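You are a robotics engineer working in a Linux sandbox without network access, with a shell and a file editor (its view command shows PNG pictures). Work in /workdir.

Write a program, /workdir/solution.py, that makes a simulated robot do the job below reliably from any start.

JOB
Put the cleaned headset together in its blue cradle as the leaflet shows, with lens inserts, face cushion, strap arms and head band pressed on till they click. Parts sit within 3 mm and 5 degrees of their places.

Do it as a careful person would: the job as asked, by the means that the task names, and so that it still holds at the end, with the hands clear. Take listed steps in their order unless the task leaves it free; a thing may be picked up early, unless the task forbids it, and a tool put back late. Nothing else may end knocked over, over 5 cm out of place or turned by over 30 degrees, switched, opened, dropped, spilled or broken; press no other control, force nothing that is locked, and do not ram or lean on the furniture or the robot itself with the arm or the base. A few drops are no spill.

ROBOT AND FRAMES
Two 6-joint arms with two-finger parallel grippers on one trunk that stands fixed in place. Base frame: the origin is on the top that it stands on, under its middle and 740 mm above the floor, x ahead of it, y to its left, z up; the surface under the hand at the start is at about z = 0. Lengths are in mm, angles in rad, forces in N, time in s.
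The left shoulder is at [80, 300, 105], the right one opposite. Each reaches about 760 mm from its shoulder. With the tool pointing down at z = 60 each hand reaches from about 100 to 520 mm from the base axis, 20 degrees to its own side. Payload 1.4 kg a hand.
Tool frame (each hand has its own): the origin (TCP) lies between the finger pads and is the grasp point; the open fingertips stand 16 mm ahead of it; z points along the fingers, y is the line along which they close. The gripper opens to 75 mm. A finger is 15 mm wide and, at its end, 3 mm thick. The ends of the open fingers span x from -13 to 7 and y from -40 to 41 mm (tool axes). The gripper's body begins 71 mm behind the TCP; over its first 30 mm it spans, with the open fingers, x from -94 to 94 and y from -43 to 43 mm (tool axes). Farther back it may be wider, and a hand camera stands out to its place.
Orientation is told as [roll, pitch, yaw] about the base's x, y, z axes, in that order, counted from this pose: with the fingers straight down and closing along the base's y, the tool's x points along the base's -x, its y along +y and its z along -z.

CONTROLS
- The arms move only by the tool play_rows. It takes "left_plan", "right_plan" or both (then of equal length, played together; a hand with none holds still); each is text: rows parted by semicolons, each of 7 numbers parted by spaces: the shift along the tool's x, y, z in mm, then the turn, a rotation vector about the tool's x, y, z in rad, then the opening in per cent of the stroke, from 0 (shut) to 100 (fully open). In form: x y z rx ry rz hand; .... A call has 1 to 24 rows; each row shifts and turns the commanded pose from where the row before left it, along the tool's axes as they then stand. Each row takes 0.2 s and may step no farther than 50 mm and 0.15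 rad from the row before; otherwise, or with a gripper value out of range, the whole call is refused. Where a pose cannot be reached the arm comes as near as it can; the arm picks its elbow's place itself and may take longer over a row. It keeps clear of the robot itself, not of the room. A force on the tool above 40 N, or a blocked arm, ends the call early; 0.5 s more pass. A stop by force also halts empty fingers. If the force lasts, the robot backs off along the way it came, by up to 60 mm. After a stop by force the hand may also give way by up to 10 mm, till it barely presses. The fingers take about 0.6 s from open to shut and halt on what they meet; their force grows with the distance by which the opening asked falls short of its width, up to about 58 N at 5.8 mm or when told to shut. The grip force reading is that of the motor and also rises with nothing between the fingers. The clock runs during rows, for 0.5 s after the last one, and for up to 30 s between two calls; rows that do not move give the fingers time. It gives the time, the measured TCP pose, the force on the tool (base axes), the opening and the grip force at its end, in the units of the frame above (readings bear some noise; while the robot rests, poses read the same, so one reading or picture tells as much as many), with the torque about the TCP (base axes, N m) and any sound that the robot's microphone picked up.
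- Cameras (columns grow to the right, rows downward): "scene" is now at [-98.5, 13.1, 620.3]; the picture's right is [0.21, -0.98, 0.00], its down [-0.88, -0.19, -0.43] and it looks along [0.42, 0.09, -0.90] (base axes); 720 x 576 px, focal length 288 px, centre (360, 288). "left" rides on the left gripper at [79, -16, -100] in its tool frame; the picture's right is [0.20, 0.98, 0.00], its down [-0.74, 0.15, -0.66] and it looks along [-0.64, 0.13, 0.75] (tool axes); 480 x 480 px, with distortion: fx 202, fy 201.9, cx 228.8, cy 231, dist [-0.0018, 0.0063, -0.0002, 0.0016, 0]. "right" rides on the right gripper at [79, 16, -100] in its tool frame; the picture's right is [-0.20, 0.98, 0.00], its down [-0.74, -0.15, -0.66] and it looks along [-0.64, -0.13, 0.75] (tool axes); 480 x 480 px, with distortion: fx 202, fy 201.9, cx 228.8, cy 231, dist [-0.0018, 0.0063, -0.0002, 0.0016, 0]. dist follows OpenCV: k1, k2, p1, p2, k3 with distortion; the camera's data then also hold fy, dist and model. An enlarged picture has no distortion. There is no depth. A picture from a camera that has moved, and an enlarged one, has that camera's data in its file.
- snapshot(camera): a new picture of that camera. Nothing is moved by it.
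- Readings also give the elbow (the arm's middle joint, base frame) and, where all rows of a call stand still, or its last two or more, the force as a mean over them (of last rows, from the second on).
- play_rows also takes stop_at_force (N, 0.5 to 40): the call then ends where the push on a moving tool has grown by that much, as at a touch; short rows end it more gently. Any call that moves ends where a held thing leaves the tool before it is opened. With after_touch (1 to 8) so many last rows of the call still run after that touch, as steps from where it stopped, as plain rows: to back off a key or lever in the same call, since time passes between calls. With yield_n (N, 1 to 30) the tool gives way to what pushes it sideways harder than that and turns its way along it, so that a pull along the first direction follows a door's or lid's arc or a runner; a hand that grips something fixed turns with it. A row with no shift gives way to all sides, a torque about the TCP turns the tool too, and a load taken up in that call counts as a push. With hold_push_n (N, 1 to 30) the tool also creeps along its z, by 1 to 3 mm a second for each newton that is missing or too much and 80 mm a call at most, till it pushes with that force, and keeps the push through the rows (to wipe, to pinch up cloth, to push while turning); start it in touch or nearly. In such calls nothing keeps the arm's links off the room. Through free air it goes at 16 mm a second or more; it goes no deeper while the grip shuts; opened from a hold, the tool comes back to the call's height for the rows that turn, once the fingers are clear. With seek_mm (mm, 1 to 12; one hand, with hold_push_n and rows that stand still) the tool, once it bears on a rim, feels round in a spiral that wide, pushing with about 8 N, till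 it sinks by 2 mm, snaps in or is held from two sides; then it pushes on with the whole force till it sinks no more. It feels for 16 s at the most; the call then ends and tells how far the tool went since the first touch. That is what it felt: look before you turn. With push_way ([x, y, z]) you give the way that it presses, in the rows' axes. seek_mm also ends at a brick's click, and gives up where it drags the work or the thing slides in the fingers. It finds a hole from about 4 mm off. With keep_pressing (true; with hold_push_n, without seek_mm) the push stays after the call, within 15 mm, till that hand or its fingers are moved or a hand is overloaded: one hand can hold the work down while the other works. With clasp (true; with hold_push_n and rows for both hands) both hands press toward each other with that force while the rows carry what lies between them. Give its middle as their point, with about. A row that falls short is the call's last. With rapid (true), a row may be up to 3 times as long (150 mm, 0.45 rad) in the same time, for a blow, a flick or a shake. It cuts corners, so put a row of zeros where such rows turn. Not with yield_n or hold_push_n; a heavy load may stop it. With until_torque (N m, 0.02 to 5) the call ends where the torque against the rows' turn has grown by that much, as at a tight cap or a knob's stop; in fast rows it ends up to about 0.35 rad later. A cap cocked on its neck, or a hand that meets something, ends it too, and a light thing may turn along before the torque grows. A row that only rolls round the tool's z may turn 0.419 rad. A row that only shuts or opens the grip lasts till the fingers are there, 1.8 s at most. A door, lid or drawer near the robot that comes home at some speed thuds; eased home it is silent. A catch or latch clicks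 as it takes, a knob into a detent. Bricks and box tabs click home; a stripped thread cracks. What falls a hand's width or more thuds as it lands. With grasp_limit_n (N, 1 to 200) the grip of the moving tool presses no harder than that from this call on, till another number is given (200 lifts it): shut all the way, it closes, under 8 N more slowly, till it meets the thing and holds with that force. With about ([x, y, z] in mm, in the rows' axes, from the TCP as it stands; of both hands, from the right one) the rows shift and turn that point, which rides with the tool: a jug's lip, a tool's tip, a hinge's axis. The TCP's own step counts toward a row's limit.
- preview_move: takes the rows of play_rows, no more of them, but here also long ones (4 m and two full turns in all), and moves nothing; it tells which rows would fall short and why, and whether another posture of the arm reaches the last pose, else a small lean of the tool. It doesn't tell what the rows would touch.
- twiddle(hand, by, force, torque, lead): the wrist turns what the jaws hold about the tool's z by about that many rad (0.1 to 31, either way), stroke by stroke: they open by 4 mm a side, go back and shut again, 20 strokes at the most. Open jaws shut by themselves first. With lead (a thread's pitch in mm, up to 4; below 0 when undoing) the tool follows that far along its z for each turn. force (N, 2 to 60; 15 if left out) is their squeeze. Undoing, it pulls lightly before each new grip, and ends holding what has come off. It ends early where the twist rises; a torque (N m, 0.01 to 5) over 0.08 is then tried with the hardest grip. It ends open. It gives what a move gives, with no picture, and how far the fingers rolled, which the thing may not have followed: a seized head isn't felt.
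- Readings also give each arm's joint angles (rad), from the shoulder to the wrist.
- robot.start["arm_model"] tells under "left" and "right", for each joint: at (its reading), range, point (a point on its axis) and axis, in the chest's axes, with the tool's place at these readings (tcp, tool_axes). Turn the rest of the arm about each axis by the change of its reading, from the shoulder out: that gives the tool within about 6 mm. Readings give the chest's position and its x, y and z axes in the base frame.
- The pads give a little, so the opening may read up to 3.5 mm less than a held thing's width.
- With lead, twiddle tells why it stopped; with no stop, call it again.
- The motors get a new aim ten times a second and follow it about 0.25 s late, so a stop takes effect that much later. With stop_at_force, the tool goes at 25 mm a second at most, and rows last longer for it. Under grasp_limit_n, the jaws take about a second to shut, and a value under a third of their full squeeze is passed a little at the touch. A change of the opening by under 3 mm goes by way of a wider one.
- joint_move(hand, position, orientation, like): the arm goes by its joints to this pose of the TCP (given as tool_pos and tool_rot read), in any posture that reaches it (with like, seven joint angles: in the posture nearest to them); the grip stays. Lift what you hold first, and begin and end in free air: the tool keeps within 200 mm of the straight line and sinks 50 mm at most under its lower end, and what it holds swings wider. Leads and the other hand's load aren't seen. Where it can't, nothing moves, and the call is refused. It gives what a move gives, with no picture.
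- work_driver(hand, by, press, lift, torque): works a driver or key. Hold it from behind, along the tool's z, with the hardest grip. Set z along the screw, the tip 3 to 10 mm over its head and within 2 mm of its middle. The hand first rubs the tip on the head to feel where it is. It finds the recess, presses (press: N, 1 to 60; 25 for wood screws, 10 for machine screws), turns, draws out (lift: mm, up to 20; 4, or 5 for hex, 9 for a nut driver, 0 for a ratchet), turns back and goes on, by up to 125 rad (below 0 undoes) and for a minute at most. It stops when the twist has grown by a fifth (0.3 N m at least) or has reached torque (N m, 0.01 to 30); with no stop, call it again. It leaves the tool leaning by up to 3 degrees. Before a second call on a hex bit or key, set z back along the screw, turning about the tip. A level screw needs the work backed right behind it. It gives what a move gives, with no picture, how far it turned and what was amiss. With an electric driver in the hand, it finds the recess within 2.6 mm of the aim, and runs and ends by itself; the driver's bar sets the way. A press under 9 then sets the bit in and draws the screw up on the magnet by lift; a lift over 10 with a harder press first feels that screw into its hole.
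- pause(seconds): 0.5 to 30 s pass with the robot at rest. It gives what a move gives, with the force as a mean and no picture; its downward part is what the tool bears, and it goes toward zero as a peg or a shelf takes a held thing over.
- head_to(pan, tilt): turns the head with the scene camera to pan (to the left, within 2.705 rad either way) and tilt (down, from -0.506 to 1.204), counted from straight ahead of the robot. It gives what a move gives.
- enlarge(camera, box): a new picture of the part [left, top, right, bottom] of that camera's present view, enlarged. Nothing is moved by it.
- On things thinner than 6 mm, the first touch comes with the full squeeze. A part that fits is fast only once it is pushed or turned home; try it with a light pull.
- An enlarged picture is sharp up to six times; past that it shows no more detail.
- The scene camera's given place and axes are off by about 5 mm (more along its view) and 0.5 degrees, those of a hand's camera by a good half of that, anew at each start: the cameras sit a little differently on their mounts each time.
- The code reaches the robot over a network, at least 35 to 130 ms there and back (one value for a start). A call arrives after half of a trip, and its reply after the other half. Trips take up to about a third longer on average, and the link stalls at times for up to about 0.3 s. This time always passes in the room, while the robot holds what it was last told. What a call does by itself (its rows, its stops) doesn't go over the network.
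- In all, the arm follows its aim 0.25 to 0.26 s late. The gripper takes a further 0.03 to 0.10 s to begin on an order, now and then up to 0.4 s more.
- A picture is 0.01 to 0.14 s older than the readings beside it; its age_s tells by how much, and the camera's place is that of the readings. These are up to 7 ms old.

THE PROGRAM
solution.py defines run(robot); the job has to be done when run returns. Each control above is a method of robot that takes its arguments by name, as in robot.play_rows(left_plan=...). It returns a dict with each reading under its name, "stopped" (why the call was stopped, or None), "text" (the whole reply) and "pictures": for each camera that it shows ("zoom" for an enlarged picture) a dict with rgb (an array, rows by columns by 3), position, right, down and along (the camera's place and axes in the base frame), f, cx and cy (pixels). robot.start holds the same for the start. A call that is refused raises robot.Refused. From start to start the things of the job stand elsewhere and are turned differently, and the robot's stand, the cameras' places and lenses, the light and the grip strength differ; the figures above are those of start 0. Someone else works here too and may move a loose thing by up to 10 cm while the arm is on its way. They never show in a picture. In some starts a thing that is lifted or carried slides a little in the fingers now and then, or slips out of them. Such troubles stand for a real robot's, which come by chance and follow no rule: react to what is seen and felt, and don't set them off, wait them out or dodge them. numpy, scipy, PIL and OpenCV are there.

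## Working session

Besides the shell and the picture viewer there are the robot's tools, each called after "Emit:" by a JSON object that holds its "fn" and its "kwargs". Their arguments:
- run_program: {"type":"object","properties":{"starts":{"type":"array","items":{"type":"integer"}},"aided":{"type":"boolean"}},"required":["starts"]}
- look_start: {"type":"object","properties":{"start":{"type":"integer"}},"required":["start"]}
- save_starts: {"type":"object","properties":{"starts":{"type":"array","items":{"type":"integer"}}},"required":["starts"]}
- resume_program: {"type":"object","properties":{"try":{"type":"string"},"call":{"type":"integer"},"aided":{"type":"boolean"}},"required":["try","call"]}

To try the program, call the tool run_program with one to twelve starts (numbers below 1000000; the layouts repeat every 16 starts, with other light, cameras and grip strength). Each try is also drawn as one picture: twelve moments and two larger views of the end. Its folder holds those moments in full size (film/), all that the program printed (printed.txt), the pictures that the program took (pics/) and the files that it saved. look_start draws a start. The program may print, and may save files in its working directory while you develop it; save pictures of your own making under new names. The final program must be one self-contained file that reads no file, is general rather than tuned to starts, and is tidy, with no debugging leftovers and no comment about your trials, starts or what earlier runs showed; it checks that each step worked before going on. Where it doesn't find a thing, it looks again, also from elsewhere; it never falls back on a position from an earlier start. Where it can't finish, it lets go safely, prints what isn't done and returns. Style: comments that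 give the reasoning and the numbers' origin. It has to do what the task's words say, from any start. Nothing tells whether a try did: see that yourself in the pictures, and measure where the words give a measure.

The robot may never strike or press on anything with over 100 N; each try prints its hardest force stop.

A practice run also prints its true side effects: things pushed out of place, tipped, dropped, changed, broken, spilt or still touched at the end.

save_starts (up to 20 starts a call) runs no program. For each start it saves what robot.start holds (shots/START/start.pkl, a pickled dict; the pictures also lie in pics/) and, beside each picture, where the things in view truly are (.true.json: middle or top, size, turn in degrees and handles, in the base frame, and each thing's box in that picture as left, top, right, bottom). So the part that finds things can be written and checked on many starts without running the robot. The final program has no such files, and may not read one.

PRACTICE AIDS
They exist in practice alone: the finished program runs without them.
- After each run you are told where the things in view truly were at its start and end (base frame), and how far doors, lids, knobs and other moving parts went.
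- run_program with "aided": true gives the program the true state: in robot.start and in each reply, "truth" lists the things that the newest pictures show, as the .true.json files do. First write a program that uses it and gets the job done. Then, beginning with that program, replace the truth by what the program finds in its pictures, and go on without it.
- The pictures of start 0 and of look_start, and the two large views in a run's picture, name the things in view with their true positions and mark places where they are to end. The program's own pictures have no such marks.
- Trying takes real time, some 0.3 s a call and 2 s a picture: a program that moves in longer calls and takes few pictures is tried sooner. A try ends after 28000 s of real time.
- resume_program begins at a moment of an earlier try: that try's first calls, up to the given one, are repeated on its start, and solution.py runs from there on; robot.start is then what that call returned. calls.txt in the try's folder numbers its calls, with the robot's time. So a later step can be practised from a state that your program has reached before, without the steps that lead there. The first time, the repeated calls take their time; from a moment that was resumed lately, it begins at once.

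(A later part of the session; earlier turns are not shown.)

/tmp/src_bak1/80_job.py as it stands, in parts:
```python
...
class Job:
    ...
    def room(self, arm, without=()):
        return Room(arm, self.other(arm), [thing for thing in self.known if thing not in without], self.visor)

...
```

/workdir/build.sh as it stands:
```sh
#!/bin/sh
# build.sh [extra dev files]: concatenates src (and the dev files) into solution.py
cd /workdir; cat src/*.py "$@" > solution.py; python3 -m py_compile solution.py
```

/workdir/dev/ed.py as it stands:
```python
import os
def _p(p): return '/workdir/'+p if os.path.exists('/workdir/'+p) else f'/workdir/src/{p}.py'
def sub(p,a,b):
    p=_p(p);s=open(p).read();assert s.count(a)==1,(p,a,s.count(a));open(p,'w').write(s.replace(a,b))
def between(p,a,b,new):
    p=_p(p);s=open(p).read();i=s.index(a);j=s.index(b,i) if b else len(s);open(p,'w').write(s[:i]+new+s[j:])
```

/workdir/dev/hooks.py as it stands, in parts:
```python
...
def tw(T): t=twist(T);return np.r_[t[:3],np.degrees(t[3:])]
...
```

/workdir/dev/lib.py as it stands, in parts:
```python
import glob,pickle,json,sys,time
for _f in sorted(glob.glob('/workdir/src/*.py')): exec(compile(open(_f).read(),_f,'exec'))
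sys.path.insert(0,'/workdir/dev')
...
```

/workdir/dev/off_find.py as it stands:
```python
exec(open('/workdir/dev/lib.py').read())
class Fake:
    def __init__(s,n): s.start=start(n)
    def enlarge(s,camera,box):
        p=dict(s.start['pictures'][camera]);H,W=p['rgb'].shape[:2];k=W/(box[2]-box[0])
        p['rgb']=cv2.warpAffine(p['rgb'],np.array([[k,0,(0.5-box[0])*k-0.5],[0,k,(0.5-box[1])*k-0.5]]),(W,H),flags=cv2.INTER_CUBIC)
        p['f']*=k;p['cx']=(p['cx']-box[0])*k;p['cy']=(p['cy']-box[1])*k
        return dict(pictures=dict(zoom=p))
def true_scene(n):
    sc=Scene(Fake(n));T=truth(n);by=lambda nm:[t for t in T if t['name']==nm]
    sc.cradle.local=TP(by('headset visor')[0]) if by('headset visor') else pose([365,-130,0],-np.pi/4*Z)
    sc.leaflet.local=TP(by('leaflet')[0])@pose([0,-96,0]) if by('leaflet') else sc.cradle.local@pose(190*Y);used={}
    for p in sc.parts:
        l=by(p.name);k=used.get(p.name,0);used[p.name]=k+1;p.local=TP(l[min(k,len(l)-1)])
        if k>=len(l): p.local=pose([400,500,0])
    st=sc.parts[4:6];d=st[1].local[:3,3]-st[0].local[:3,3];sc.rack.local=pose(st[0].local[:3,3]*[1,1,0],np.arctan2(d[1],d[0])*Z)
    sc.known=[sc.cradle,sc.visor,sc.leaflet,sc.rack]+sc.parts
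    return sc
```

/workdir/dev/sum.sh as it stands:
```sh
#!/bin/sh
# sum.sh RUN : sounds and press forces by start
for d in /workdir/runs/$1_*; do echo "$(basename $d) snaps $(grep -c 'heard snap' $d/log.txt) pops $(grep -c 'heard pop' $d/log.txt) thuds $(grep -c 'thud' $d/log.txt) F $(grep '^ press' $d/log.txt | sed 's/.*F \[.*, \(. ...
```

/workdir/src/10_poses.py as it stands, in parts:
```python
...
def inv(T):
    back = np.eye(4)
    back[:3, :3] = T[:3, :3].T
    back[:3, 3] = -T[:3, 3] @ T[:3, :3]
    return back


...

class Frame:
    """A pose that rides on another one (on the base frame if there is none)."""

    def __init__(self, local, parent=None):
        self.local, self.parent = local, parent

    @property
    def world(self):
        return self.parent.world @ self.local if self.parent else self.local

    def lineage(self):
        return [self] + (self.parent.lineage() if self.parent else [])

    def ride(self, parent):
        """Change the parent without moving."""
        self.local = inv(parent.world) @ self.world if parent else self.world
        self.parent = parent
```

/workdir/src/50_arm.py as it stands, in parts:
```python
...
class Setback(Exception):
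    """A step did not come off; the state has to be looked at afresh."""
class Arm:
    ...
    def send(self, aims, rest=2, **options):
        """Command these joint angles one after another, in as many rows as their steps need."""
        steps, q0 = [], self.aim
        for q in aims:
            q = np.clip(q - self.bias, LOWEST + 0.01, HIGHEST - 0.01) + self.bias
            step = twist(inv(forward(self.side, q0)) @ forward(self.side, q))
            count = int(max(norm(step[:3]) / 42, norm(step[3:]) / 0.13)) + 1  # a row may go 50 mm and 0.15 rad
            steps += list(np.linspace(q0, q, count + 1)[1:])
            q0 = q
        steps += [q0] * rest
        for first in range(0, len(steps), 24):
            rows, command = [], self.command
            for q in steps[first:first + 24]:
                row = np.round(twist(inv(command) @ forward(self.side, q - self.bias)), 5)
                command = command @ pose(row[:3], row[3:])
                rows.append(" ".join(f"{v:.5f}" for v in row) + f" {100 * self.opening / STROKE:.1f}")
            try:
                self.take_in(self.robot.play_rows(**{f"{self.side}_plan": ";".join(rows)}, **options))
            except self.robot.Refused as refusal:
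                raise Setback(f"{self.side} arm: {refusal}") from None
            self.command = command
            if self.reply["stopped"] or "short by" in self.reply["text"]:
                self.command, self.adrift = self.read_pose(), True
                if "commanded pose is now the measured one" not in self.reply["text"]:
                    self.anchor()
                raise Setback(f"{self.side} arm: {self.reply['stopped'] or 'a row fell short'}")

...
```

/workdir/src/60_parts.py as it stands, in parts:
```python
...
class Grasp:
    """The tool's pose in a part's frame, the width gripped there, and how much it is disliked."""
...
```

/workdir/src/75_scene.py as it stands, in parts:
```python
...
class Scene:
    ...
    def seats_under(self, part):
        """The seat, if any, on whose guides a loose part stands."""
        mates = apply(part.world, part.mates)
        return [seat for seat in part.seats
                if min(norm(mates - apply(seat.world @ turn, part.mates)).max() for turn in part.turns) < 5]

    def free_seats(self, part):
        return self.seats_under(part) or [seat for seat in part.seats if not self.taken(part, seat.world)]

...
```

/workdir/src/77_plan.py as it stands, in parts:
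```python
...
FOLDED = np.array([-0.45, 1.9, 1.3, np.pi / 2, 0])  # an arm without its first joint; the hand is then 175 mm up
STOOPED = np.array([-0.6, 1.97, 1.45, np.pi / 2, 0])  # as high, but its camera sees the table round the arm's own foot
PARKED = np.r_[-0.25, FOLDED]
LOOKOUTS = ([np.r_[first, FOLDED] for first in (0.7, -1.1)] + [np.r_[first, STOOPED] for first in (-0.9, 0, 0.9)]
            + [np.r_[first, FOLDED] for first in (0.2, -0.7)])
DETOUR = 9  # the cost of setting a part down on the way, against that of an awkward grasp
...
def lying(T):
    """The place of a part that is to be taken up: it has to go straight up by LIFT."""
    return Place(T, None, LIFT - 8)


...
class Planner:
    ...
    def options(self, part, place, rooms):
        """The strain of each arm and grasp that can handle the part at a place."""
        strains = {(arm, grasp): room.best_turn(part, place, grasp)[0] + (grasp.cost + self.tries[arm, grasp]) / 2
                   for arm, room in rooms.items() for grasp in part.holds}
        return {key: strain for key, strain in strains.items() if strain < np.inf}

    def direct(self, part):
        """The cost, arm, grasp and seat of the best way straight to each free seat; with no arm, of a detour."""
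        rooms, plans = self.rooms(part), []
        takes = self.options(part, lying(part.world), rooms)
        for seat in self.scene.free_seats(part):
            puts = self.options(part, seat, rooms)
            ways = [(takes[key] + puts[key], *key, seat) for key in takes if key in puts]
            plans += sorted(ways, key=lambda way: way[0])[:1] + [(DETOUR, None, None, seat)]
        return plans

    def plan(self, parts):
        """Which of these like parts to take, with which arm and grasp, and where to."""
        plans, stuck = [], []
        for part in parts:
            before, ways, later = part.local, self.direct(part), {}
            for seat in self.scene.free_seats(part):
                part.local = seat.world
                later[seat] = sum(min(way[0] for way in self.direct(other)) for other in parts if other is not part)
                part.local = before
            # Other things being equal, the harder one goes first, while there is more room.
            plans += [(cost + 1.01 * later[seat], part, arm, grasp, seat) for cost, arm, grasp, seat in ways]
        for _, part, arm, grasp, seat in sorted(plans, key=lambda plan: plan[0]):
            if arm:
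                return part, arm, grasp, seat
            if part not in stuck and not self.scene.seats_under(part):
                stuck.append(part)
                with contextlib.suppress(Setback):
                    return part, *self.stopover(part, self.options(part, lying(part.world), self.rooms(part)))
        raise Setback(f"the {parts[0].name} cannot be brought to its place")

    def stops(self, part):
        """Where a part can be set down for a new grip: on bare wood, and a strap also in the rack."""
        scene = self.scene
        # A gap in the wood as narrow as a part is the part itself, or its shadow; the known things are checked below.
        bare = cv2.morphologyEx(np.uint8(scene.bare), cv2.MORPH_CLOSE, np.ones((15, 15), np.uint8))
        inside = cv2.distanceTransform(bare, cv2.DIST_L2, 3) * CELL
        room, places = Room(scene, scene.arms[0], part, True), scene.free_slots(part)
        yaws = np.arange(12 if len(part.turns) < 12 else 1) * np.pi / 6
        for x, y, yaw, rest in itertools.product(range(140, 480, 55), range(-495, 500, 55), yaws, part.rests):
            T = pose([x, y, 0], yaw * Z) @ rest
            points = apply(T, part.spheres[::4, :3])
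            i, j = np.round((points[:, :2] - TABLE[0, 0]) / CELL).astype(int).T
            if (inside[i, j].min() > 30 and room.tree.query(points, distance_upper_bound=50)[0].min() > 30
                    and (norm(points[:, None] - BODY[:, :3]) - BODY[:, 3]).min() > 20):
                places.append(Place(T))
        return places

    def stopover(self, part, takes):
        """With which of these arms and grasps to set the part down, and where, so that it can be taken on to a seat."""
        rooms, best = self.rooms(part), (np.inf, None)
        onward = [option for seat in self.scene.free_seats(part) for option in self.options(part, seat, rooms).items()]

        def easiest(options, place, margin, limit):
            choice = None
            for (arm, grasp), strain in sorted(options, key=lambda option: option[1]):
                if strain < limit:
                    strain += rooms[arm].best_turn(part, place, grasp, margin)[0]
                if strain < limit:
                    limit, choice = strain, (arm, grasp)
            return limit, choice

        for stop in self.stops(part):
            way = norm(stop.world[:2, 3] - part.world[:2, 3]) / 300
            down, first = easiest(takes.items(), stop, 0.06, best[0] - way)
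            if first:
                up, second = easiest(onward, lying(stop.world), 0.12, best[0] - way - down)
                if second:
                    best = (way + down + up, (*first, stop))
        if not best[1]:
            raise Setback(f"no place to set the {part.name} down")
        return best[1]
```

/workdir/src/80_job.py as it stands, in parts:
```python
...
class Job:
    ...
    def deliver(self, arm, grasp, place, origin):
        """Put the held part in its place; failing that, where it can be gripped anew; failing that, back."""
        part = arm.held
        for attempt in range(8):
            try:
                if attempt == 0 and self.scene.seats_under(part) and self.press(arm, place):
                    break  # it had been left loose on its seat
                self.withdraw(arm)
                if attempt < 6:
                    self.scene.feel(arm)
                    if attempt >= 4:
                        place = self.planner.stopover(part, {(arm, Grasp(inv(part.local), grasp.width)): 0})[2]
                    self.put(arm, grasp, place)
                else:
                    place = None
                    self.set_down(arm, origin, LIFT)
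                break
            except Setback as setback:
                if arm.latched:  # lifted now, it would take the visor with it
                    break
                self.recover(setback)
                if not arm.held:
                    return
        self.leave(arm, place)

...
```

```bash
cd /workdir && cat > /tmp/e4.py <<'EOF'
exec(open('/workdir/dev/ed.py').read())
between('77_plan','    def direct(','    def stops(','''    def direct(self, part):
        """For each free seat the cost of the best way straight there, and its arm and grasp."""
        rooms, plans = self.rooms(part), {}
        takes = self.options(part, lying(part.world), rooms)
        for seat in self.scene.free_seats(part):
            puts = self.options(part, seat, rooms)
            plans[seat] = min([(takes[key] + puts[key], key) for key in takes if key in puts] + [(np.inf, None)], key=first)
        return plans

    def plan(self, parts):
        """Which of these like parts to take, with which arm and grasp, and where to."""
        plans = []
        for part in parts:
            for seat, (cost, key) in self.direct(part).items():
                before, part.local = part.local, seat.world
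                later = sum(min(DETOUR, *map(first, self.direct(other).values())) for other in parts if other is not part)
                part.local = before
                # Other things being equal, the harder one goes first, while there is more room.
                plans.append((min(cost, DETOUR) + 1.01 * later, cost, part, key, seat))
        for _, cost, part, key, seat in sorted(plans, key=first):
            if cost > DETOUR and not self.scene.seats_under(part):
                takes = self.options(part, lying(part.world), self.rooms(part))
                with contextlib.suppress(Setback):  # it has to gain something, or it could be chosen over and over
                    return part, *self.stopover(part, takes, [seat], cost - 3)
            if key:
                return part, *key, seat
        raise Setback(f"the {parts[0].name} cannot be brought to its place")

''')
sub('77_plan','''    def stopover(self, part, takes):
        """With which of these arms and grasps to set the part down, and where, so that it can be taken on to a seat."""
        rooms, best = self.rooms(part), (np.inf, None)
        onward = [option for seat in self.scene.free_seats(part) for option in self.options(part, seat, rooms).items()]
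''','''    def stopover(self, part, takes, seats, dearest=np.inf):
        """With which of these arms and grasps to set the part down, and where, so that it can be taken on to a seat."""
        rooms, best = self.rooms(part), (dearest, None)
        onward = [option for seat in seats for option in self.options(part, seat, rooms).items()]
''')
sub('77_plan','''            down, first = easiest(takes.items(), stop, 0.06, best[0] - way)
            if first:
                up, second = easiest(onward, lying(stop.world), 0.12, best[0] - way - down)
                if second:
                    best = (way + down + up, (*first, stop))''','''            down, bringer = easiest(takes.items(), stop, 0.06, best[0] - way)
            if bringer:
                up, fetcher = easiest(onward, lying(stop.world), 0.12, best[0] - way - down)
                if fetcher:
                    best = (way + down + up, (*bringer, stop))''')
sub('80_job','''                        place = self.planner.stopover(part, {(arm, Grasp(inv(part.local), grasp.width)): 0})[2]''','''                        as_held = {(arm, Grasp(inv(part.local), grasp.width)): 0}
                        place = self.planner.stopover(part, as_held, self.scene.free_seats(part))[2]''')
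sub('10_poses','''class Frame:''','''def first(row):
    return row[0]


class Frame:''')
import re,glob
for f in glob.glob('/workdir/src/*.py'):
    s=open(f).read()
    s=re.sub(r'key=lambda (one|result|way|plan): \1\[0\]','key=first',s)
    open(f,'w').write(s)
sub('77_plan','''[np.r_[first, FOLDED] for first in (0.7, -1.1)] + [np.r_[first, STOOPED] for first in (-0.9, 0, 0.9)]
            + [np.r_[first, FOLDED] for first in (0.2, -0.7)]''','''[np.r_[swing, FOLDED] for swing in (0.7, -1.1)] + [np.r_[swing, STOOPED] for swing in (-0.9, 0, 0.9)]
            + [np.r_[swing, FOLDED] for swing in (0.2, -0.7)]''')
sub('50_arm','for first in range(0, len(steps), 24):','for begin in range(0, len(steps), 24):')
sub('50_arm','steps[first:first + 24]','steps[begin:begin + 24]')
EOF
python3 /tmp/e4.py; grep -n "first" src/*.py | grep -v '#\|"""' | cut -c1-140; export OMP_NUM_THREADS=1 OPENBLAS_NUM_THREADS=1; (timeout 500 python3 dev/plan3.py 6,95,125,27,8,30,49 x straps > /tmp/pa.txt 2>&1 &  timeout 500 python3 dev/plan3.py 140 230 straps >/tmp/pb.txt 2>&1; wait);  cat /tmp/pa.txt /tmp/pb.txt | wc -l; grep -h "FAIL\|Error\|STOP\|w12\|w28" /tmp/pa.txt /tmp/pb.txt | cut -c1-220
```

```text
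src/10_poses.py:56:def first(row):
src/75_scene.py:129:        share, poses = max(results, key=first)
src/75_scene.py:264:        score, poses = max(results, key=first)
src/77_plan.py:72:        return min(((self.handling(place, turn, grasp, margin), turn) for turn in part.turns), key=first)
src/77_plan.py:133:            plans[seat] = min([(takes[key] + puts[key], key) for key in takes if key in puts] + [(np.inf, None)], key=fir
src/77_plan.py:142:                later = sum(min(DETOUR, *map(first, self.direct(other).values())) for other in parts if other is not part
src/77_plan.py:146:        for _, cost, part, key, seat in sorted(plans, key=first):
src/80_job.py:35:        Before the first look the hand may be 25 mm from where it is read, so that is taken 30 mm clear of everything.
97
6 L7 rack 516,-382,-16: stra r w22 l60 0.0+0.5 STOP[110.  -3.   3.] | stra l w22 l90 0.4+0.0 | stra r w22 l36 0.0+1.0 | head r w62 l36 0.0+0.0 8s
95 L7 rack 500,-339,-17: stra r w22 l60 0.0+0.5 STOP[110.  -3.   3.] | stra l w22 l90 0.4+0.0 | stra r w22 l36 0.0+0.9 | head r w62 l28 0.6+0.5 8s
125 L7 rack 520,-387,-24: stra r w22 l60 0.0+0.5 STOP[110.  -3.   3.] | stra l w22 l90 0.4+0.0 | stra r w22 l36 0.0+0.7 | head r w62 l28 0.0+0.3 8s
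27 L5 rack 121,-14,-52: head l w34 l20 0.0+0.0 STOP[415.   0.   0.] | head l w62 l36 0.0+0.0 8s
8 L8 rack 115,7,-70: stra l w6 l20 2.5+0.0 | stra l w22 l28 0.0+0.0 | head r w34 l0 0.4+0.0 STOP[ 250. -275.    0.] 7s
148 L9 rack 191,42,-117: head r w34 l0 0.0+0.0 STOP[ 195. -165.    0.] | head l w62 l36 0.0+0.0 7s
157 L5 rack 176,40,-81: stra r w22 l44 0.0+0.0 | head l w34 l20 0.0+0.0 STOP[415.   0.   0.] | head l w62 l36 0.0+0.0 8s
176 L9 rack 254,-13,-78: stra l w22 l28 0.0+0.4 | head r w34 l0 0.0+0.0 STOP[ 305. -220.    0.] | head l w62 l44 0.0+0.0 6s
200 L5 rack 120,-37,-78: stra l w6 l20 2.6+0.0 | stra r w22 l44 0.0+0.0 | head l w34 l36 0.0+0.0 STOP[415. -55.   0.] | head l w62 l36 0.0+0.0 8s
207 L9 rack 130,16,-112: stra l w22 l28 0.0+0.5 | head r w34 l0 0.1+0.0 STOP[ 250. -165.    0.] | head l w62 l36 0.0+0.0 7s
217 L8 rack 141,11,-106: stra l w22 l28 0.0+0.0 | head r w34 l0 0.0+0.0 STOP[ 305. -330.    0.] 6s
```

```bash
cd /workdir && cat > dev/force.py <<'EOF'


# ===== development: force the rare routes of the straps (collar grips, stopovers flat and on edge); no lenses
FORCE=dict(modes=None,done=set())
_plan0=Planner.plan
def plan(self,parts):
    if parts[0].name!='strap arm': return _plan0(self,parts)
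    st=self.scene.robot.start
    if FORCE['modes'] is None:
        FORCE['modes']=list(np.random.default_rng(int(abs(st['left_tool_pos'][0]*10+st['right_tool_pos'][2]*10))).permutation(['collar','flat','edge']))
    if any(p in FORCE['done'] for p in parts): return _plan0(self,[p for p in parts if p in FORCE['done']])
    mode=FORCE['modes'].pop()
    if mode=='collar':
        keep=[p.holds for p in parts]
        for p in parts: p.holds=[g for g in p.holds if g.width in (11.8,27.8)]
        try: res=_plan0(self,parts);FORCE['done'].add(res[0]);print('FORCED collar');return res
        except Setback: mode=FORCE['modes'].pop() if len(FORCE['modes'])>(len(parts)>1) else 'edge'
        finally:
            for p,h in zip(parts,keep): p.holds=h
    res=_plan0(self,parts);part,seat=res[0],res[3];FORCE['done'].add(part)
    if seat not in part.seats: return res
    rests,slots=part.rests,self.scene.free_slots
    self.scene.free_slots=lambda p:[]
    try:
        for m in (mode,'flat' if mode=='edge' else 'edge'):
            part.rests=[rests[m=='edge']]
            try:
                arm,g,stop=self.stopover(part,self.options(part,lying(part.world),self.rooms(part)),[seat])
                print('FORCED',m);print('==',part.name,arm.side,'w',g.width,'lean %.0f'%np.degrees(np.arccos(-(part.world@g.tool)[2,2])),'REALSTOP',tw(stop.world)[:3]);return part,arm,g,stop
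            except Setback: pass
        return res
    finally: part.rests=rests;del self.scene.free_slots
Planner.plan=plan
_install=Job.install
def install(self,like):
    if like[0].name in ('lens insert','head band'):
        for p in like: p.seat=True
        return
    _install(self,like)
Job.install=install
EOF
./build.sh dev/hooks.py dev/force.py
```

```text
(no output)
```

Emit:
{"fn": "run_program", "kwargs": {"starts": [0,1,2,3,4,5,7,8,10,12]}}

```text
start 0: the program ran to its end; ended at 594 s after 316 calls; force stops 0; side effects: none; picture: runs/028_start0/film.png
truly, at the start (base frame, mm): spacer frame middle [132.0, 483.0, 5.0], turned -82.0 degrees; lens insert middle [431.0, 120.0, 7.0], turned 28.0 degrees; strap arm middle [171.0, 19.0, 68.0], turned -74.0 degrees; lens insert middle [443.0, 390.0, 7.0], turned -99.0 degrees; strap arm middle [186.0, -35.0, 68.0], turned -74.0 degrees; face cushion middle [417.0, -82.0, 16.0], turned -87.0 degrees; head band middle [452.0, -280.0, 46.0], turned 147.0 degrees; headset visor middle [310.0, 150.0, 39.0], turned -90.0 degrees; leaflet middle [596.0, 79.0, 133.0], turned -84.0 degrees; slotted block middle [179.0, -8.0, 15.0], turned -74.0 degrees
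truly, at the end (base frame, mm): spacer frame middle [310.0, 150.0, 58.0], turned -90.0 degrees; lens insert middle [431.0, 120.0, 7.0], turned 28.0 degrees; strap arm middle [309.0, 58.0, 83.0], turned 90.0 degrees; lens insert middle [443.0, 390.0, 7.0], turned -99.0 degrees; strap arm middle [310.0, 241.0, 83.0], turned -90.0 degrees; face cushion middle [310.0, 150.0, 79.0], turned -90.0 degrees; head band middle [452.0, -280.0, 46.0], turned 147.0 degrees; headset visor middle [310.0, 150.0, 39.0], turned -90.0 degrees; slotted block middle [179.0, -10.0, 15.0], turned -74.0 degrees; leaflet middle [596.0, 79.0, 133.0], turned -84.0 degrees
FORCED flat
FORCED flat
The headset is together. | t 593.8 real 622

start 1: the program ran to its end; ended at 325 s after 193 calls; force stops 0; side effects: none; picture: runs/028_start1/film.png
truly, at the start (base frame, mm): spacer frame middle [411.0, 316.0, 5.0], turned 29.0 degrees; lens insert middle [162.0, 84.0, 7.0], turned -31.0 degrees; strap arm middle [229.0, -105.0, 68.0], turned -96.0 degrees; lens insert middle [453.0, 78.0, 7.0], turned -104.0 degrees; strap arm middle [223.0, -161.0, 68.0], turned -96.0 degrees; face cushion middle [363.0, -153.0, 16.0], turned 176.0 degrees; head band middle [365.0, -351.0, 46.0], turned -16.0 degrees; slotted block middle [226.0, -133.0, 15.0], turned -96.0 degrees; headset visor middle [310.0, 50.0, 39.0], turned -90.0 degrees; leaflet middle [619.0, 50.0, 133.0], turned -90.0 degrees
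truly, at the end (base frame, mm): spacer frame middle [310.0, 50.0, 58.0], turned -90.0 degrees; lens insert middle [162.0, 84.0, 7.0], turned -31.0 degrees; strap arm middle [63.0, 143.0, 5.0], turned 60.0 degrees; lens insert middle [453.0, 78.0, 7.0], turned -104.0 degrees; strap arm middle [223.0, -161.0, 68.0], turned -96.0 degrees; face cushion middle [310.0, 50.0, 79.0], turned -90.0 degrees; head band middle [365.0, -351.0, 46.0], turned -16.0 degrees; slotted block middle [226.0, -133.0, 15.0], turned -96.0 degrees; headset visor middle [310.0, 50.0, 39.0], turned -90.0 degrees
FORCED flat
the strap arm is not seen where it should be
the strap arm cannot be brought to its place
the strap arm cannot be brought to its place
the strap arm cannot be brought to its place
the strap arm cannot be brought to its place
the strap arm cannot be brought to its place
the strap arm cannot be brought to its place
the strap arm cannot be brought to its place
the strap arm cannot be brought to its place
the strap arm will not go on, and the later parts must wait for it
Not fitted: strap arm, strap arm, head band | t 266.0 real 540

start 2: the program ran to its end; ended at 436 s after 245 calls; force stops 0; side effects: none; picture: runs/028_start2/film.png
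truly, at the start (base frame, mm): spacer frame middle [416.0, 542.0, 5.0], turned 115.0 degrees; lens insert middle [227.0, 297.0, 7.0], turned 149.0 degrees; strap arm middle [288.0, -64.0, 68.0], turned -93.0 degrees; lens insert middle [386.0, 397.0, 7.0], turned 97.0 degrees; strap arm middle [285.0, -120.0, 68.0], turned -93.0 degrees; face cushion middle [392.0, -130.0, 16.0], turned -90.0 degrees; head band middle [93.0, 147.0, 46.0], turned 34.0 degrees; headset visor middle [310.0, 150.0, 39.0], turned -90.0 degrees; leaflet middle [566.0, 171.0, 133.0], turned -91.0 degrees; slotted block middle [287.0, -92.0, 15.0], turned -93.0 degrees
truly, at the end (base frame, mm): spacer frame middle [310.0, 150.0, 58.0], turned -90.0 degrees; lens insert middle [227.0, 297.0, 7.0], turned 149.0 degrees; strap arm middle [309.0, 242.0, 83.0], turned -91.0 degrees; lens insert middle [386.0, 397.0, 7.0], turned 97.0 degrees; strap arm middle [311.0, 59.0, 83.0], turned -90.0 degrees; face cushion middle [310.0, 150.0, 79.0], turned -90.0 degrees; head band middle [93.0, 147.0, 46.0], turned 34.0 degrees; headset visor middle [310.0, 150.0, 39.0], turned -90.0 degrees; slotted block middle [287.0, -92.0, 15.0], turned -92.0 degrees; leaflet middle [566.0, 171.0, 133.0], turned -91.0 degrees
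FORCED collar
FORCED edge
The headset is together. | t 435.8 real 479

start 3: the program ran to its end; ended at 666 s after 376 calls; force stops 0; side effects: none; picture: runs/028_start3/film.png
truly, at the start (base frame, mm): spacer frame middle [401.0, 264.0, 5.0], turned -5.0 degrees; lens insert middle [138.0, 7.0, 7.0], turned -5.0 degrees; strap arm middle [184.0, -175.0, 68.0], turned -76.0 degrees; lens insert middle [241.0, 143.0, 7.0], turned -136.0 degrees; strap arm middle [198.0, -229.0, 68.0], turned -76.0 degrees; face cushion middle [453.0, -195.0, 16.0], turned -81.0 degrees; head band middle [262.0, -351.0, 46.0], turned -162.0 degrees; slotted block middle [191.0, -202.0, 15.0], turned -76.0 degrees; headset visor middle [310.0, -50.0, 39.0], turned -90.0 degrees; leaflet middle [619.0, -50.0, 133.0], turned -90.0 degrees
truly, at the end (base frame, mm): spacer frame middle [310.0, -49.0, 58.0], turned -90.0 degrees; lens insert middle [138.0, 7.0, 7.0], turned -5.0 degrees; strap arm middle [310.0, -141.0, 83.0], turned 90.0 degrees; lens insert middle [241.0, 143.0, 7.0], turned -136.0 degrees; strap arm middle [310.0, 42.0, 83.0], turned -90.0 degrees; face cushion middle [310.0, -50.0, 79.0], turned -90.0 degrees; head band middle [262.0, -351.0, 46.0], turned -162.0 degrees; slotted block middle [190.0, -201.0, 15.0], turned -76.0 degrees; headset visor middle [310.0, -50.0, 39.0], turned -90.0 degrees
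FORCED collar
FORCED flat
the strap arm did not slip on
the strap arm did not slip on
the strap arm did not slip on
the strap arm did not slip on
The headset is together. | t 666.1 real 711

start 4: the program ran to its end; ended at 382 s after 217 calls; force stops 0; side effects: none; picture: runs/028_start4/film.png
truly, at the start (base frame, mm): spacer frame middle [418.0, 375.0, 5.0], turned -84.0 degrees; lens insert middle [438.0, 115.0, 7.0], turned 38.0 degrees; strap arm middle [243.0, -67.0, 68.0], turned -116.0 degrees; lens insert middle [242.0, 304.0, 7.0], turned -98.0 degrees; strap arm middle [218.0, -117.0, 68.0], turned -116.0 degrees; face cushion middle [405.0, -128.0, 16.0], turned -75.0 degrees; head band middle [396.0, -264.0, 46.0], turned -6.0 degrees; headset visor middle [310.0, 100.0, 39.0], turned -90.0 degrees; leaflet middle [607.0, 111.0, 133.0], turned -89.0 degrees; slotted block middle [231.0, -92.0, 15.0], turned -116.0 degrees
truly, at the end (base frame, mm): spacer frame middle [310.0, 100.0, 58.0], turned -90.0 degrees; lens insert middle [438.0, 115.0, 7.0], turned 38.0 degrees; strap arm middle [310.0, 191.0, 83.0], turned -90.0 degrees; lens insert middle [242.0, 304.0, 7.0], turned -98.0 degrees; strap arm middle [310.0, 9.0, 83.0], turned -90.0 degrees; face cushion middle [310.0, 100.0, 79.0], turned -90.0 degrees; head band middle [396.0, -264.0, 46.0], turned -6.0 degrees; headset visor middle [310.0, 100.0, 39.0], turned -90.0 degrees; slotted block middle [231.0, -93.0, 15.0], turned -115.0 degrees; leaflet middle [607.0, 111.0, 133.0], turned -89.0 degrees
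FORCED collar
FORCED edge
The headset is together. | t 381.9 real 412

start 5: the program ran to its end; ended at 559 s after 303 calls; force stops 0; side effects: none; picture: runs/028_start5/film.png
truly, at the start (base frame, mm): spacer frame middle [180.0, 483.0, 5.0], turned 4.0 degrees; lens insert middle [321.0, 507.0, 7.0], turned 125.0 degrees; strap arm middle [225.0, 42.0, 68.0], turned -54.0 degrees; lens insert middle [400.0, 566.0, 7.0], turned 72.0 degrees; strap arm middle [258.0, -3.0, 68.0], turned -54.0 degrees; face cushion middle [253.0, -205.0, 16.0], turned 30.0 degrees; head band middle [427.0, 8.0, 46.0], turned 73.0 degrees; slotted block middle [242.0, 20.0, 15.0], turned -54.0 degrees; headset visor middle [310.0, 250.0, 39.0], turned -90.0 degrees
truly, at the end (base frame, mm): spacer frame middle [310.0, 250.0, 58.0], turned -90.0 degrees; lens insert middle [321.0, 507.0, 7.0], turned 125.0 degrees; strap arm middle [311.0, 159.0, 83.0], turned -90.0 degrees; lens insert middle [400.0, 566.0, 7.0], turned 72.0 degrees; strap arm middle [310.0, 341.0, 83.0], turned -90.0 degrees; face cushion middle [310.0, 250.0, 79.0], turned -90.0 degrees; head band middle [427.0, 8.0, 46.0], turned 73.0 degrees; headset visor middle [310.0, 250.0, 39.0], turned -90.0 degrees; slotted block middle [242.0, 20.0, 15.0], turned -54.0 degrees; leaflet middle [612.0, 320.0, 133.0], turned -90.0 degrees
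FORCED edge
FORCED edge
The headset is together. | t 558.6 real 574

start 7: the program ran to its end; ended at 499 s after 286 calls; force stops 0; side effects: none; picture: runs/028_start7/film.png
truly, at the start (base frame, mm): spacer frame middle [225.0, 148.0, 5.0], turned 32.0 degrees; lens insert middle [514.0, -219.0, 7.0], turned -65.0 degrees; strap arm middle [489.0, -299.0, 68.0], turned -42.0 degrees; lens insert middle [222.0, -292.0, 7.0], turned 136.0 degrees; strap arm middle [531.0, -336.0, 68.0], turned -42.0 degrees; face cushion middle [486.0, -528.0, 16.0], turned 145.0 degrees; head band middle [328.0, -382.0, 46.0], turned 3.0 degrees; leaflet middle [543.0, 49.0, 133.0], turned -45.0 degrees
truly, at the end (base frame, mm): spacer frame middle [325.0, -170.0, 58.0], turned -45.0 degrees; lens insert middle [514.0, -219.0, 7.0], turned -65.0 degrees; strap arm middle [488.0, -298.0, 68.0], turned -41.0 degrees; lens insert middle [222.0, -292.0, 7.0], turned 136.0 degrees; strap arm middle [423.0, -380.0, 5.0], turned 165.0 degrees; face cushion middle [325.0, -170.0, 79.0], turned -45.0 degrees; head band middle [331.0, -359.0, 46.0], turned 5.0 degrees; headset visor middle [325.0, -170.0, 39.0], turned -45.0 degrees; slotted block middle [509.0, -317.0, 15.0], turned -41.0 degrees; leaflet middle [543.0, 49.0, 133.0], turned -45.0 degrees
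the spacer frame is not seen where it should be
FORCED edge
the strap arm cannot be brought to its place
the strap arm cannot be brought to its place
the strap arm cannot be brought to its place
the strap arm cannot be brought to its place
the strap arm cannot be brought to its place
the strap arm cannot be brought to its place
the strap arm cannot be brought to its place
the strap arm cannot be brought to its place
the strap arm cannot be brought to its place
the strap arm will not go on, and the later parts must wait for it
Not fitted: strap arm, strap arm, head band | t 470.0 real 692

start 8: the program ran to its end; ended at 657 s after 343 calls; force stops 0; side effects: none; picture: runs/028_start8/film.png
truly, at the start (base frame, mm): spacer frame middle [306.0, 321.0, 5.0], turned 156.0 degrees; lens insert middle [403.0, 473.0, 7.0], turned -132.0 degrees; strap arm middle [187.0, 43.0, 68.0], turned -96.0 degrees; lens insert middle [200.0, 163.0, 7.0], turned -116.0 degrees; strap arm middle [181.0, -13.0, 68.0], turned -96.0 degrees; face cushion middle [406.0, -221.0, 16.0], turned 137.0 degrees; head band middle [241.0, -363.0, 46.0], turned 169.0 degrees; headset visor middle [310.0, 100.0, 39.0], turned -90.0 degrees; leaflet middle [602.0, 98.0, 133.0], turned -91.0 degrees; slotted block middle [184.0, 15.0, 15.0], turned -96.0 degrees
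truly, at the end (base frame, mm): spacer frame middle [310.0, 100.0, 58.0], turned -89.0 degrees; lens insert middle [403.0, 473.0, 7.0], turned -132.0 degrees; strap arm middle [311.0, 8.0, 83.0], turned -89.0 degrees; lens insert middle [200.0, 163.0, 7.0], turned -116.0 degrees; strap arm middle [309.0, 191.0, 83.0], turned -89.0 degrees; face cushion middle [310.0, 100.0, 79.0], turned -89.0 degrees; head band middle [241.0, -363.0, 46.0], turned 169.0 degrees; headset visor middle [310.0, 100.0, 39.0], turned -89.0 degrees; slotted block middle [184.0, 16.0, 15.0], turned -96.0 degrees; leaflet middle [602.0, 98.0, 133.0], turned -91.0 degrees
FORCED flat
FORCED edge
the strap arm did not go home
The headset is together. | t 657.3 real 767

start 10: the program ran to its end; ended at 383 s after 217 calls; force stops 0; side effects: none; picture: runs/028_start10/film.png
truly, at the start (base frame, mm): spacer frame middle [410.0, 300.0, 5.0], turned -101.0 degrees; lens insert middle [460.0, 118.0, 7.0], turned -82.0 degrees; strap arm middle [316.0, -162.0, 68.0], turned -64.0 degrees; lens insert middle [191.0, 185.0, 7.0], turned 174.0 degrees; strap arm middle [341.0, -213.0, 68.0], turned -64.0 degrees; face cushion middle [435.0, -170.0, 16.0], turned -88.0 degrees; head band middle [369.0, -350.0, 46.0], turned 153.0 degrees; slotted block middle [328.0, -188.0, 15.0], turned -64.0 degrees; headset visor middle [310.0, 50.0, 39.0], turned -90.0 degrees; leaflet middle [619.0, 50.0, 133.0], turned -90.0 degrees
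truly, at the end (base frame, mm): spacer frame middle [310.0, 50.0, 58.0], turned -90.0 degrees; lens insert middle [460.0, 118.0, 7.0], turned -82.0 degrees; strap arm middle [310.0, 141.0, 83.0], turned -90.0 degrees; lens insert middle [191.0, 185.0, 7.0], turned 174.0 degrees; strap arm middle [310.0, -41.0, 83.0], turned -90.0 degrees; face cushion middle [310.0, 50.0, 79.0], turned -90.0 degrees; head band middle [369.0, -350.0, 46.0], turned 153.0 degrees; slotted block middle [328.0, -187.0, 15.0], turned -64.0 degrees; headset visor middle [310.0, 50.0, 39.0], turned -90.0 degrees
FORCED collar
FORCED edge
The headset is together. | t 383.2 real 427

start 12: the program ran to its end; ended at 456 s after 277 calls; force stops 0; side effects: none; picture: runs/028_start12/film.png
truly, at the start (base frame, mm): spacer frame middle [387.0, 264.0, 5.0], turned -134.0 degrees; lens insert middle [240.0, 331.0, 7.0], turned 105.0 degrees; strap arm middle [393.0, -229.0, 68.0], turned -88.0 degrees; lens insert middle [132.0, 31.0, 7.0], turned 114.0 degrees; strap arm middle [394.0, -289.0, 68.0], turned -89.0 degrees; face cushion middle [427.0, -444.0, 16.0], turned 38.0 degrees; head band middle [150.0, -178.0, 46.0], turned -99.0 degrees; slotted block middle [394.0, -257.0, 15.0], turned -88.0 degrees; headset visor middle [310.0, -50.0, 39.0], turned -90.0 degrees; leaflet middle [617.0, -31.0, 133.0], turned -90.0 degrees
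truly, at the end (base frame, mm): spacer frame middle [310.0, -50.0, 58.0], turned -90.0 degrees; lens insert middle [240.0, 331.0, 7.0], turned 105.0 degrees; strap arm middle [310.0, 41.0, 83.0], turned -90.0 degrees; lens insert middle [132.0, 31.0, 7.0], turned 114.0 degrees; strap arm middle [310.0, -141.0, 83.0], turned -91.0 degrees; face cushion middle [310.0, -50.0, 79.0], turned -90.0 degrees; head band middle [150.0, -178.0, 46.0], turned -99.0 degrees; slotted block middle [396.0, -258.0, 15.0], turned -87.0 degrees; headset visor middle [310.0, -50.0, 39.0], turned -90.0 degrees
FORCED flat
FORCED collar
The headset is together. | t 455.5 real 497
```

```bash
cd /workdir
dev/sum.sh 028; for s in 1 7; do echo "--- $s"; awk '/^FORCED/{p=1} p' runs/028_start$s/log.txt | grep -v "^zoom\|confirm.*\(lens\|spacer\|cushion\|band\)" | sed 's/  */ /g; s/\[ /[/g' | cut -c1-140 | head -24; done
```

```text
028_start0 snaps 3 pops 0 thuds 0 F 6.0 4.8 5.5 8.7  stops 2
028_start1 snaps 1 pops 0 thuds 0 F 2.6 5.2  stops 1
028_start10 snaps 3 pops 0 thuds 0 F 2.9 6.6 5.5 2.9  stops 1
028_start12 snaps 3 pops 0 thuds 0 F -1.0 6.3 7.3 7.3  stops 2
028_start2 snaps 3 pops 0 thuds 0 F 2.6 6.1 7.0 7.7  stops 1
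028_start3 snaps 3 pops 0 thuds 0 F 5.0 4.3 6.4 5.4  stops 1
028_start4 snaps 3 pops 0 thuds 0 F 2.6 3.3 6.0 7.4  stops 1
028_start5 snaps 3 pops 0 thuds 0 F 3.7 3.0 9.7 9.9  stops 2
028_start7 snaps 1 pops 0 thuds 0 F 2.3 6.9  stops 1
028_start8 snaps 3 pops 1 thuds 0 F 3.2 3.7 7.6 -2.1 0.1 6.1  stops 2
--- 1
FORCED flat
== strap arm left w 22 lean 60 REALSTOP [110. 113. 2.9]
 sight [49] 1 ban94 blo90 arm0 arm94 | [2.1 5.8 2. -1.2 0.5 0.7] 
 sight [50] 1 ban97 blo93 arm98 arm98 | [-1.1 -1.7 -0.1 0.2 0.1 0.3] 
 sight [51] 1 ban95 blo90 arm95 arm93 | [2.2 2. -0.4 -0.1 0.4 -0.1] 
 held 20.9 off plan [0.2 0. -0.3 0. -0. 0. ]
 feel [52] 2 arm98 | [0. 0. 0. 0. 0. 0.] [0.2 0.4 -1.2 0.7 0.1 -0.5]
 lowered to [0.9 -0.4 -0.6] clicks False
 confirm [54] head strap arm True [98] [223.3 -164.6 8. -96.7] from guess 1
 confirm [55] head strap arm False [62] [110. 113. 2.9 47.3] from guess 0
 look_round head for ['strap arm']
 confirm [58] head slotted block False [7, 5, 9, 16, 6, 6, 7, 7, 8, 12, 5, 6] [124. 156. 0. -24.8] from guess 0
 confirm [59] head slotted block False [5, 0, 5, 4, 3, 3, 2, 1, 1, 2, 2, 2] [100. 116. 0. -48.7] from guess 0
 confirm [60] head slotted block False [8, 3, 10, 9, 5, 4, 5, 3, 5, 4, 4, 5] [152. 196. 0. 167.6] from guess 0
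 confirm [61] head slotted block False [24, 23, 33, 38, 20, 12, 5, 8, 8, 12, 8, 8] [40. -12. 0. 95.8] from guess 0
 confirm [62] head strap arm False [48, 39] [108.9 112.7 11. 111.2] from guess 0
 confirm [63] head strap arm False [41, 64] [174.5 211.7 2.9 -92.3] from guess 0
 confirm [64] head strap arm False [26, 31] [88.9 72.7 11. 111.2] from guess 0
 confirm [65] head strap arm False [23, 24] [188.3 256.9 11. -22.3] from guess 0
 confirm [66] head strap arm True [67, 83, 55, 74, 67, 57, 68, 39, 54, 65, 43, 58, 59, 55, 54, 65, 38, 53, 71, 44, 49, 55, 28, 44, 41, 0, 43
== strap arm [110.8 105.9 65.7] left w 22 lean 34 seat [313.5 136.8 23.1 -90.3] t 221.1 real 357
 sight [67] FAIL 3 ins98 arm0 | [0. 0. 0. 0. 0. 0.] 
the strap arm is not seen where it should be
 confirm [69] head strap arm True [99] [222.9 -164.5 8. -96.7] from guess 0
--- 7
FORCED edge
== strap arm right w 6 lean 59 REALSTOP [390. -333. 11.]
 sight [74] 1 blo90 arm98 arm92 ins100 | [1.6 3.5 -3. -0.2 -0.2 0.5] 
 sight [75] 1 blo93 arm96 arm88 ins100 | [-0.2 -1.7 -1.1 0.1 0.2 0. ] 
 sight [76] 1 blo86 arm90 arm92 ins100 | [-0.2 0.1 0.4 0.1 0. -0.1] 
 held 5.1 off plan [1.2 0. 0.5 -0. 0.7 -0. ]
 feel [77] 2 arm96 | [0. 0. 0. 0. 0. 0.] [-0. -0.1 0.2 0.3 0.1 -0.4]
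 lowered to [5.9 0.1 40.5] clicks False
 confirm [78] head strap arm False [24] [390. -333. 11. -23.8] from guess 0
 confirm [79] head strap arm True [99] [481.3 -308.7 7.7 -42.3] from guess 0
 look_round head for ['head band', 'strap arm']
 confirm [85] head strap arm False [38] [384.5 -244.6 23.9 -45.1] from guess 0
 confirm slotted block hidden [0. -52.]
 confirm [86] head slotted block False [8, 5, 7, 2, 4, 6, 4, 5, 6, 7, 7, 7] [340. -348. 0. 71.8] from guess 0
 confirm [87] head slotted block False [0, 0, 0, 0, 0, 0, 1, 0, 1, 0, 0, 0] [160. -552. 0. 47.9] from guess 0
 confirm [88] head slotted block False [23, 12, 8, 3, 10, 16, 11, 8, 3, 2, 7, 9] [432. -372. 0. 47.9] from guess 0
 confirm [89] head strap arm False [34, 35] [2.7 414.2 11. -35.8] from guess 0
 confirm [90] head strap arm False [35, 35] [358.2 -371.8 11. 58.3] from guess 0
 confirm [91] head strap arm False [37, 36] [-83. -330.1 11. 36.2] from guess 0
 confirm [92] head strap arm False [55, 33] [157.4 -566.1 11. 31.7] from guess 0
 confirm [93] head strap arm False [36, 35, 32, 37, 33, 29, 21, 22, 31, 24, 24, 40, 34, 31, 19, 16, 21, 43, 39, 70, 54, 22, 41, 45, 22, 26, 
 look_round left for ['strap arm']
 confirm strap arm hidden [384.5 -244.6]
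 confirm [94] left slotted block False [11, 1, 4, 8, 2, 3, 18, 2, 2, 5, 1, 2] [464. 288. 0. -48.7] from guess 0
```

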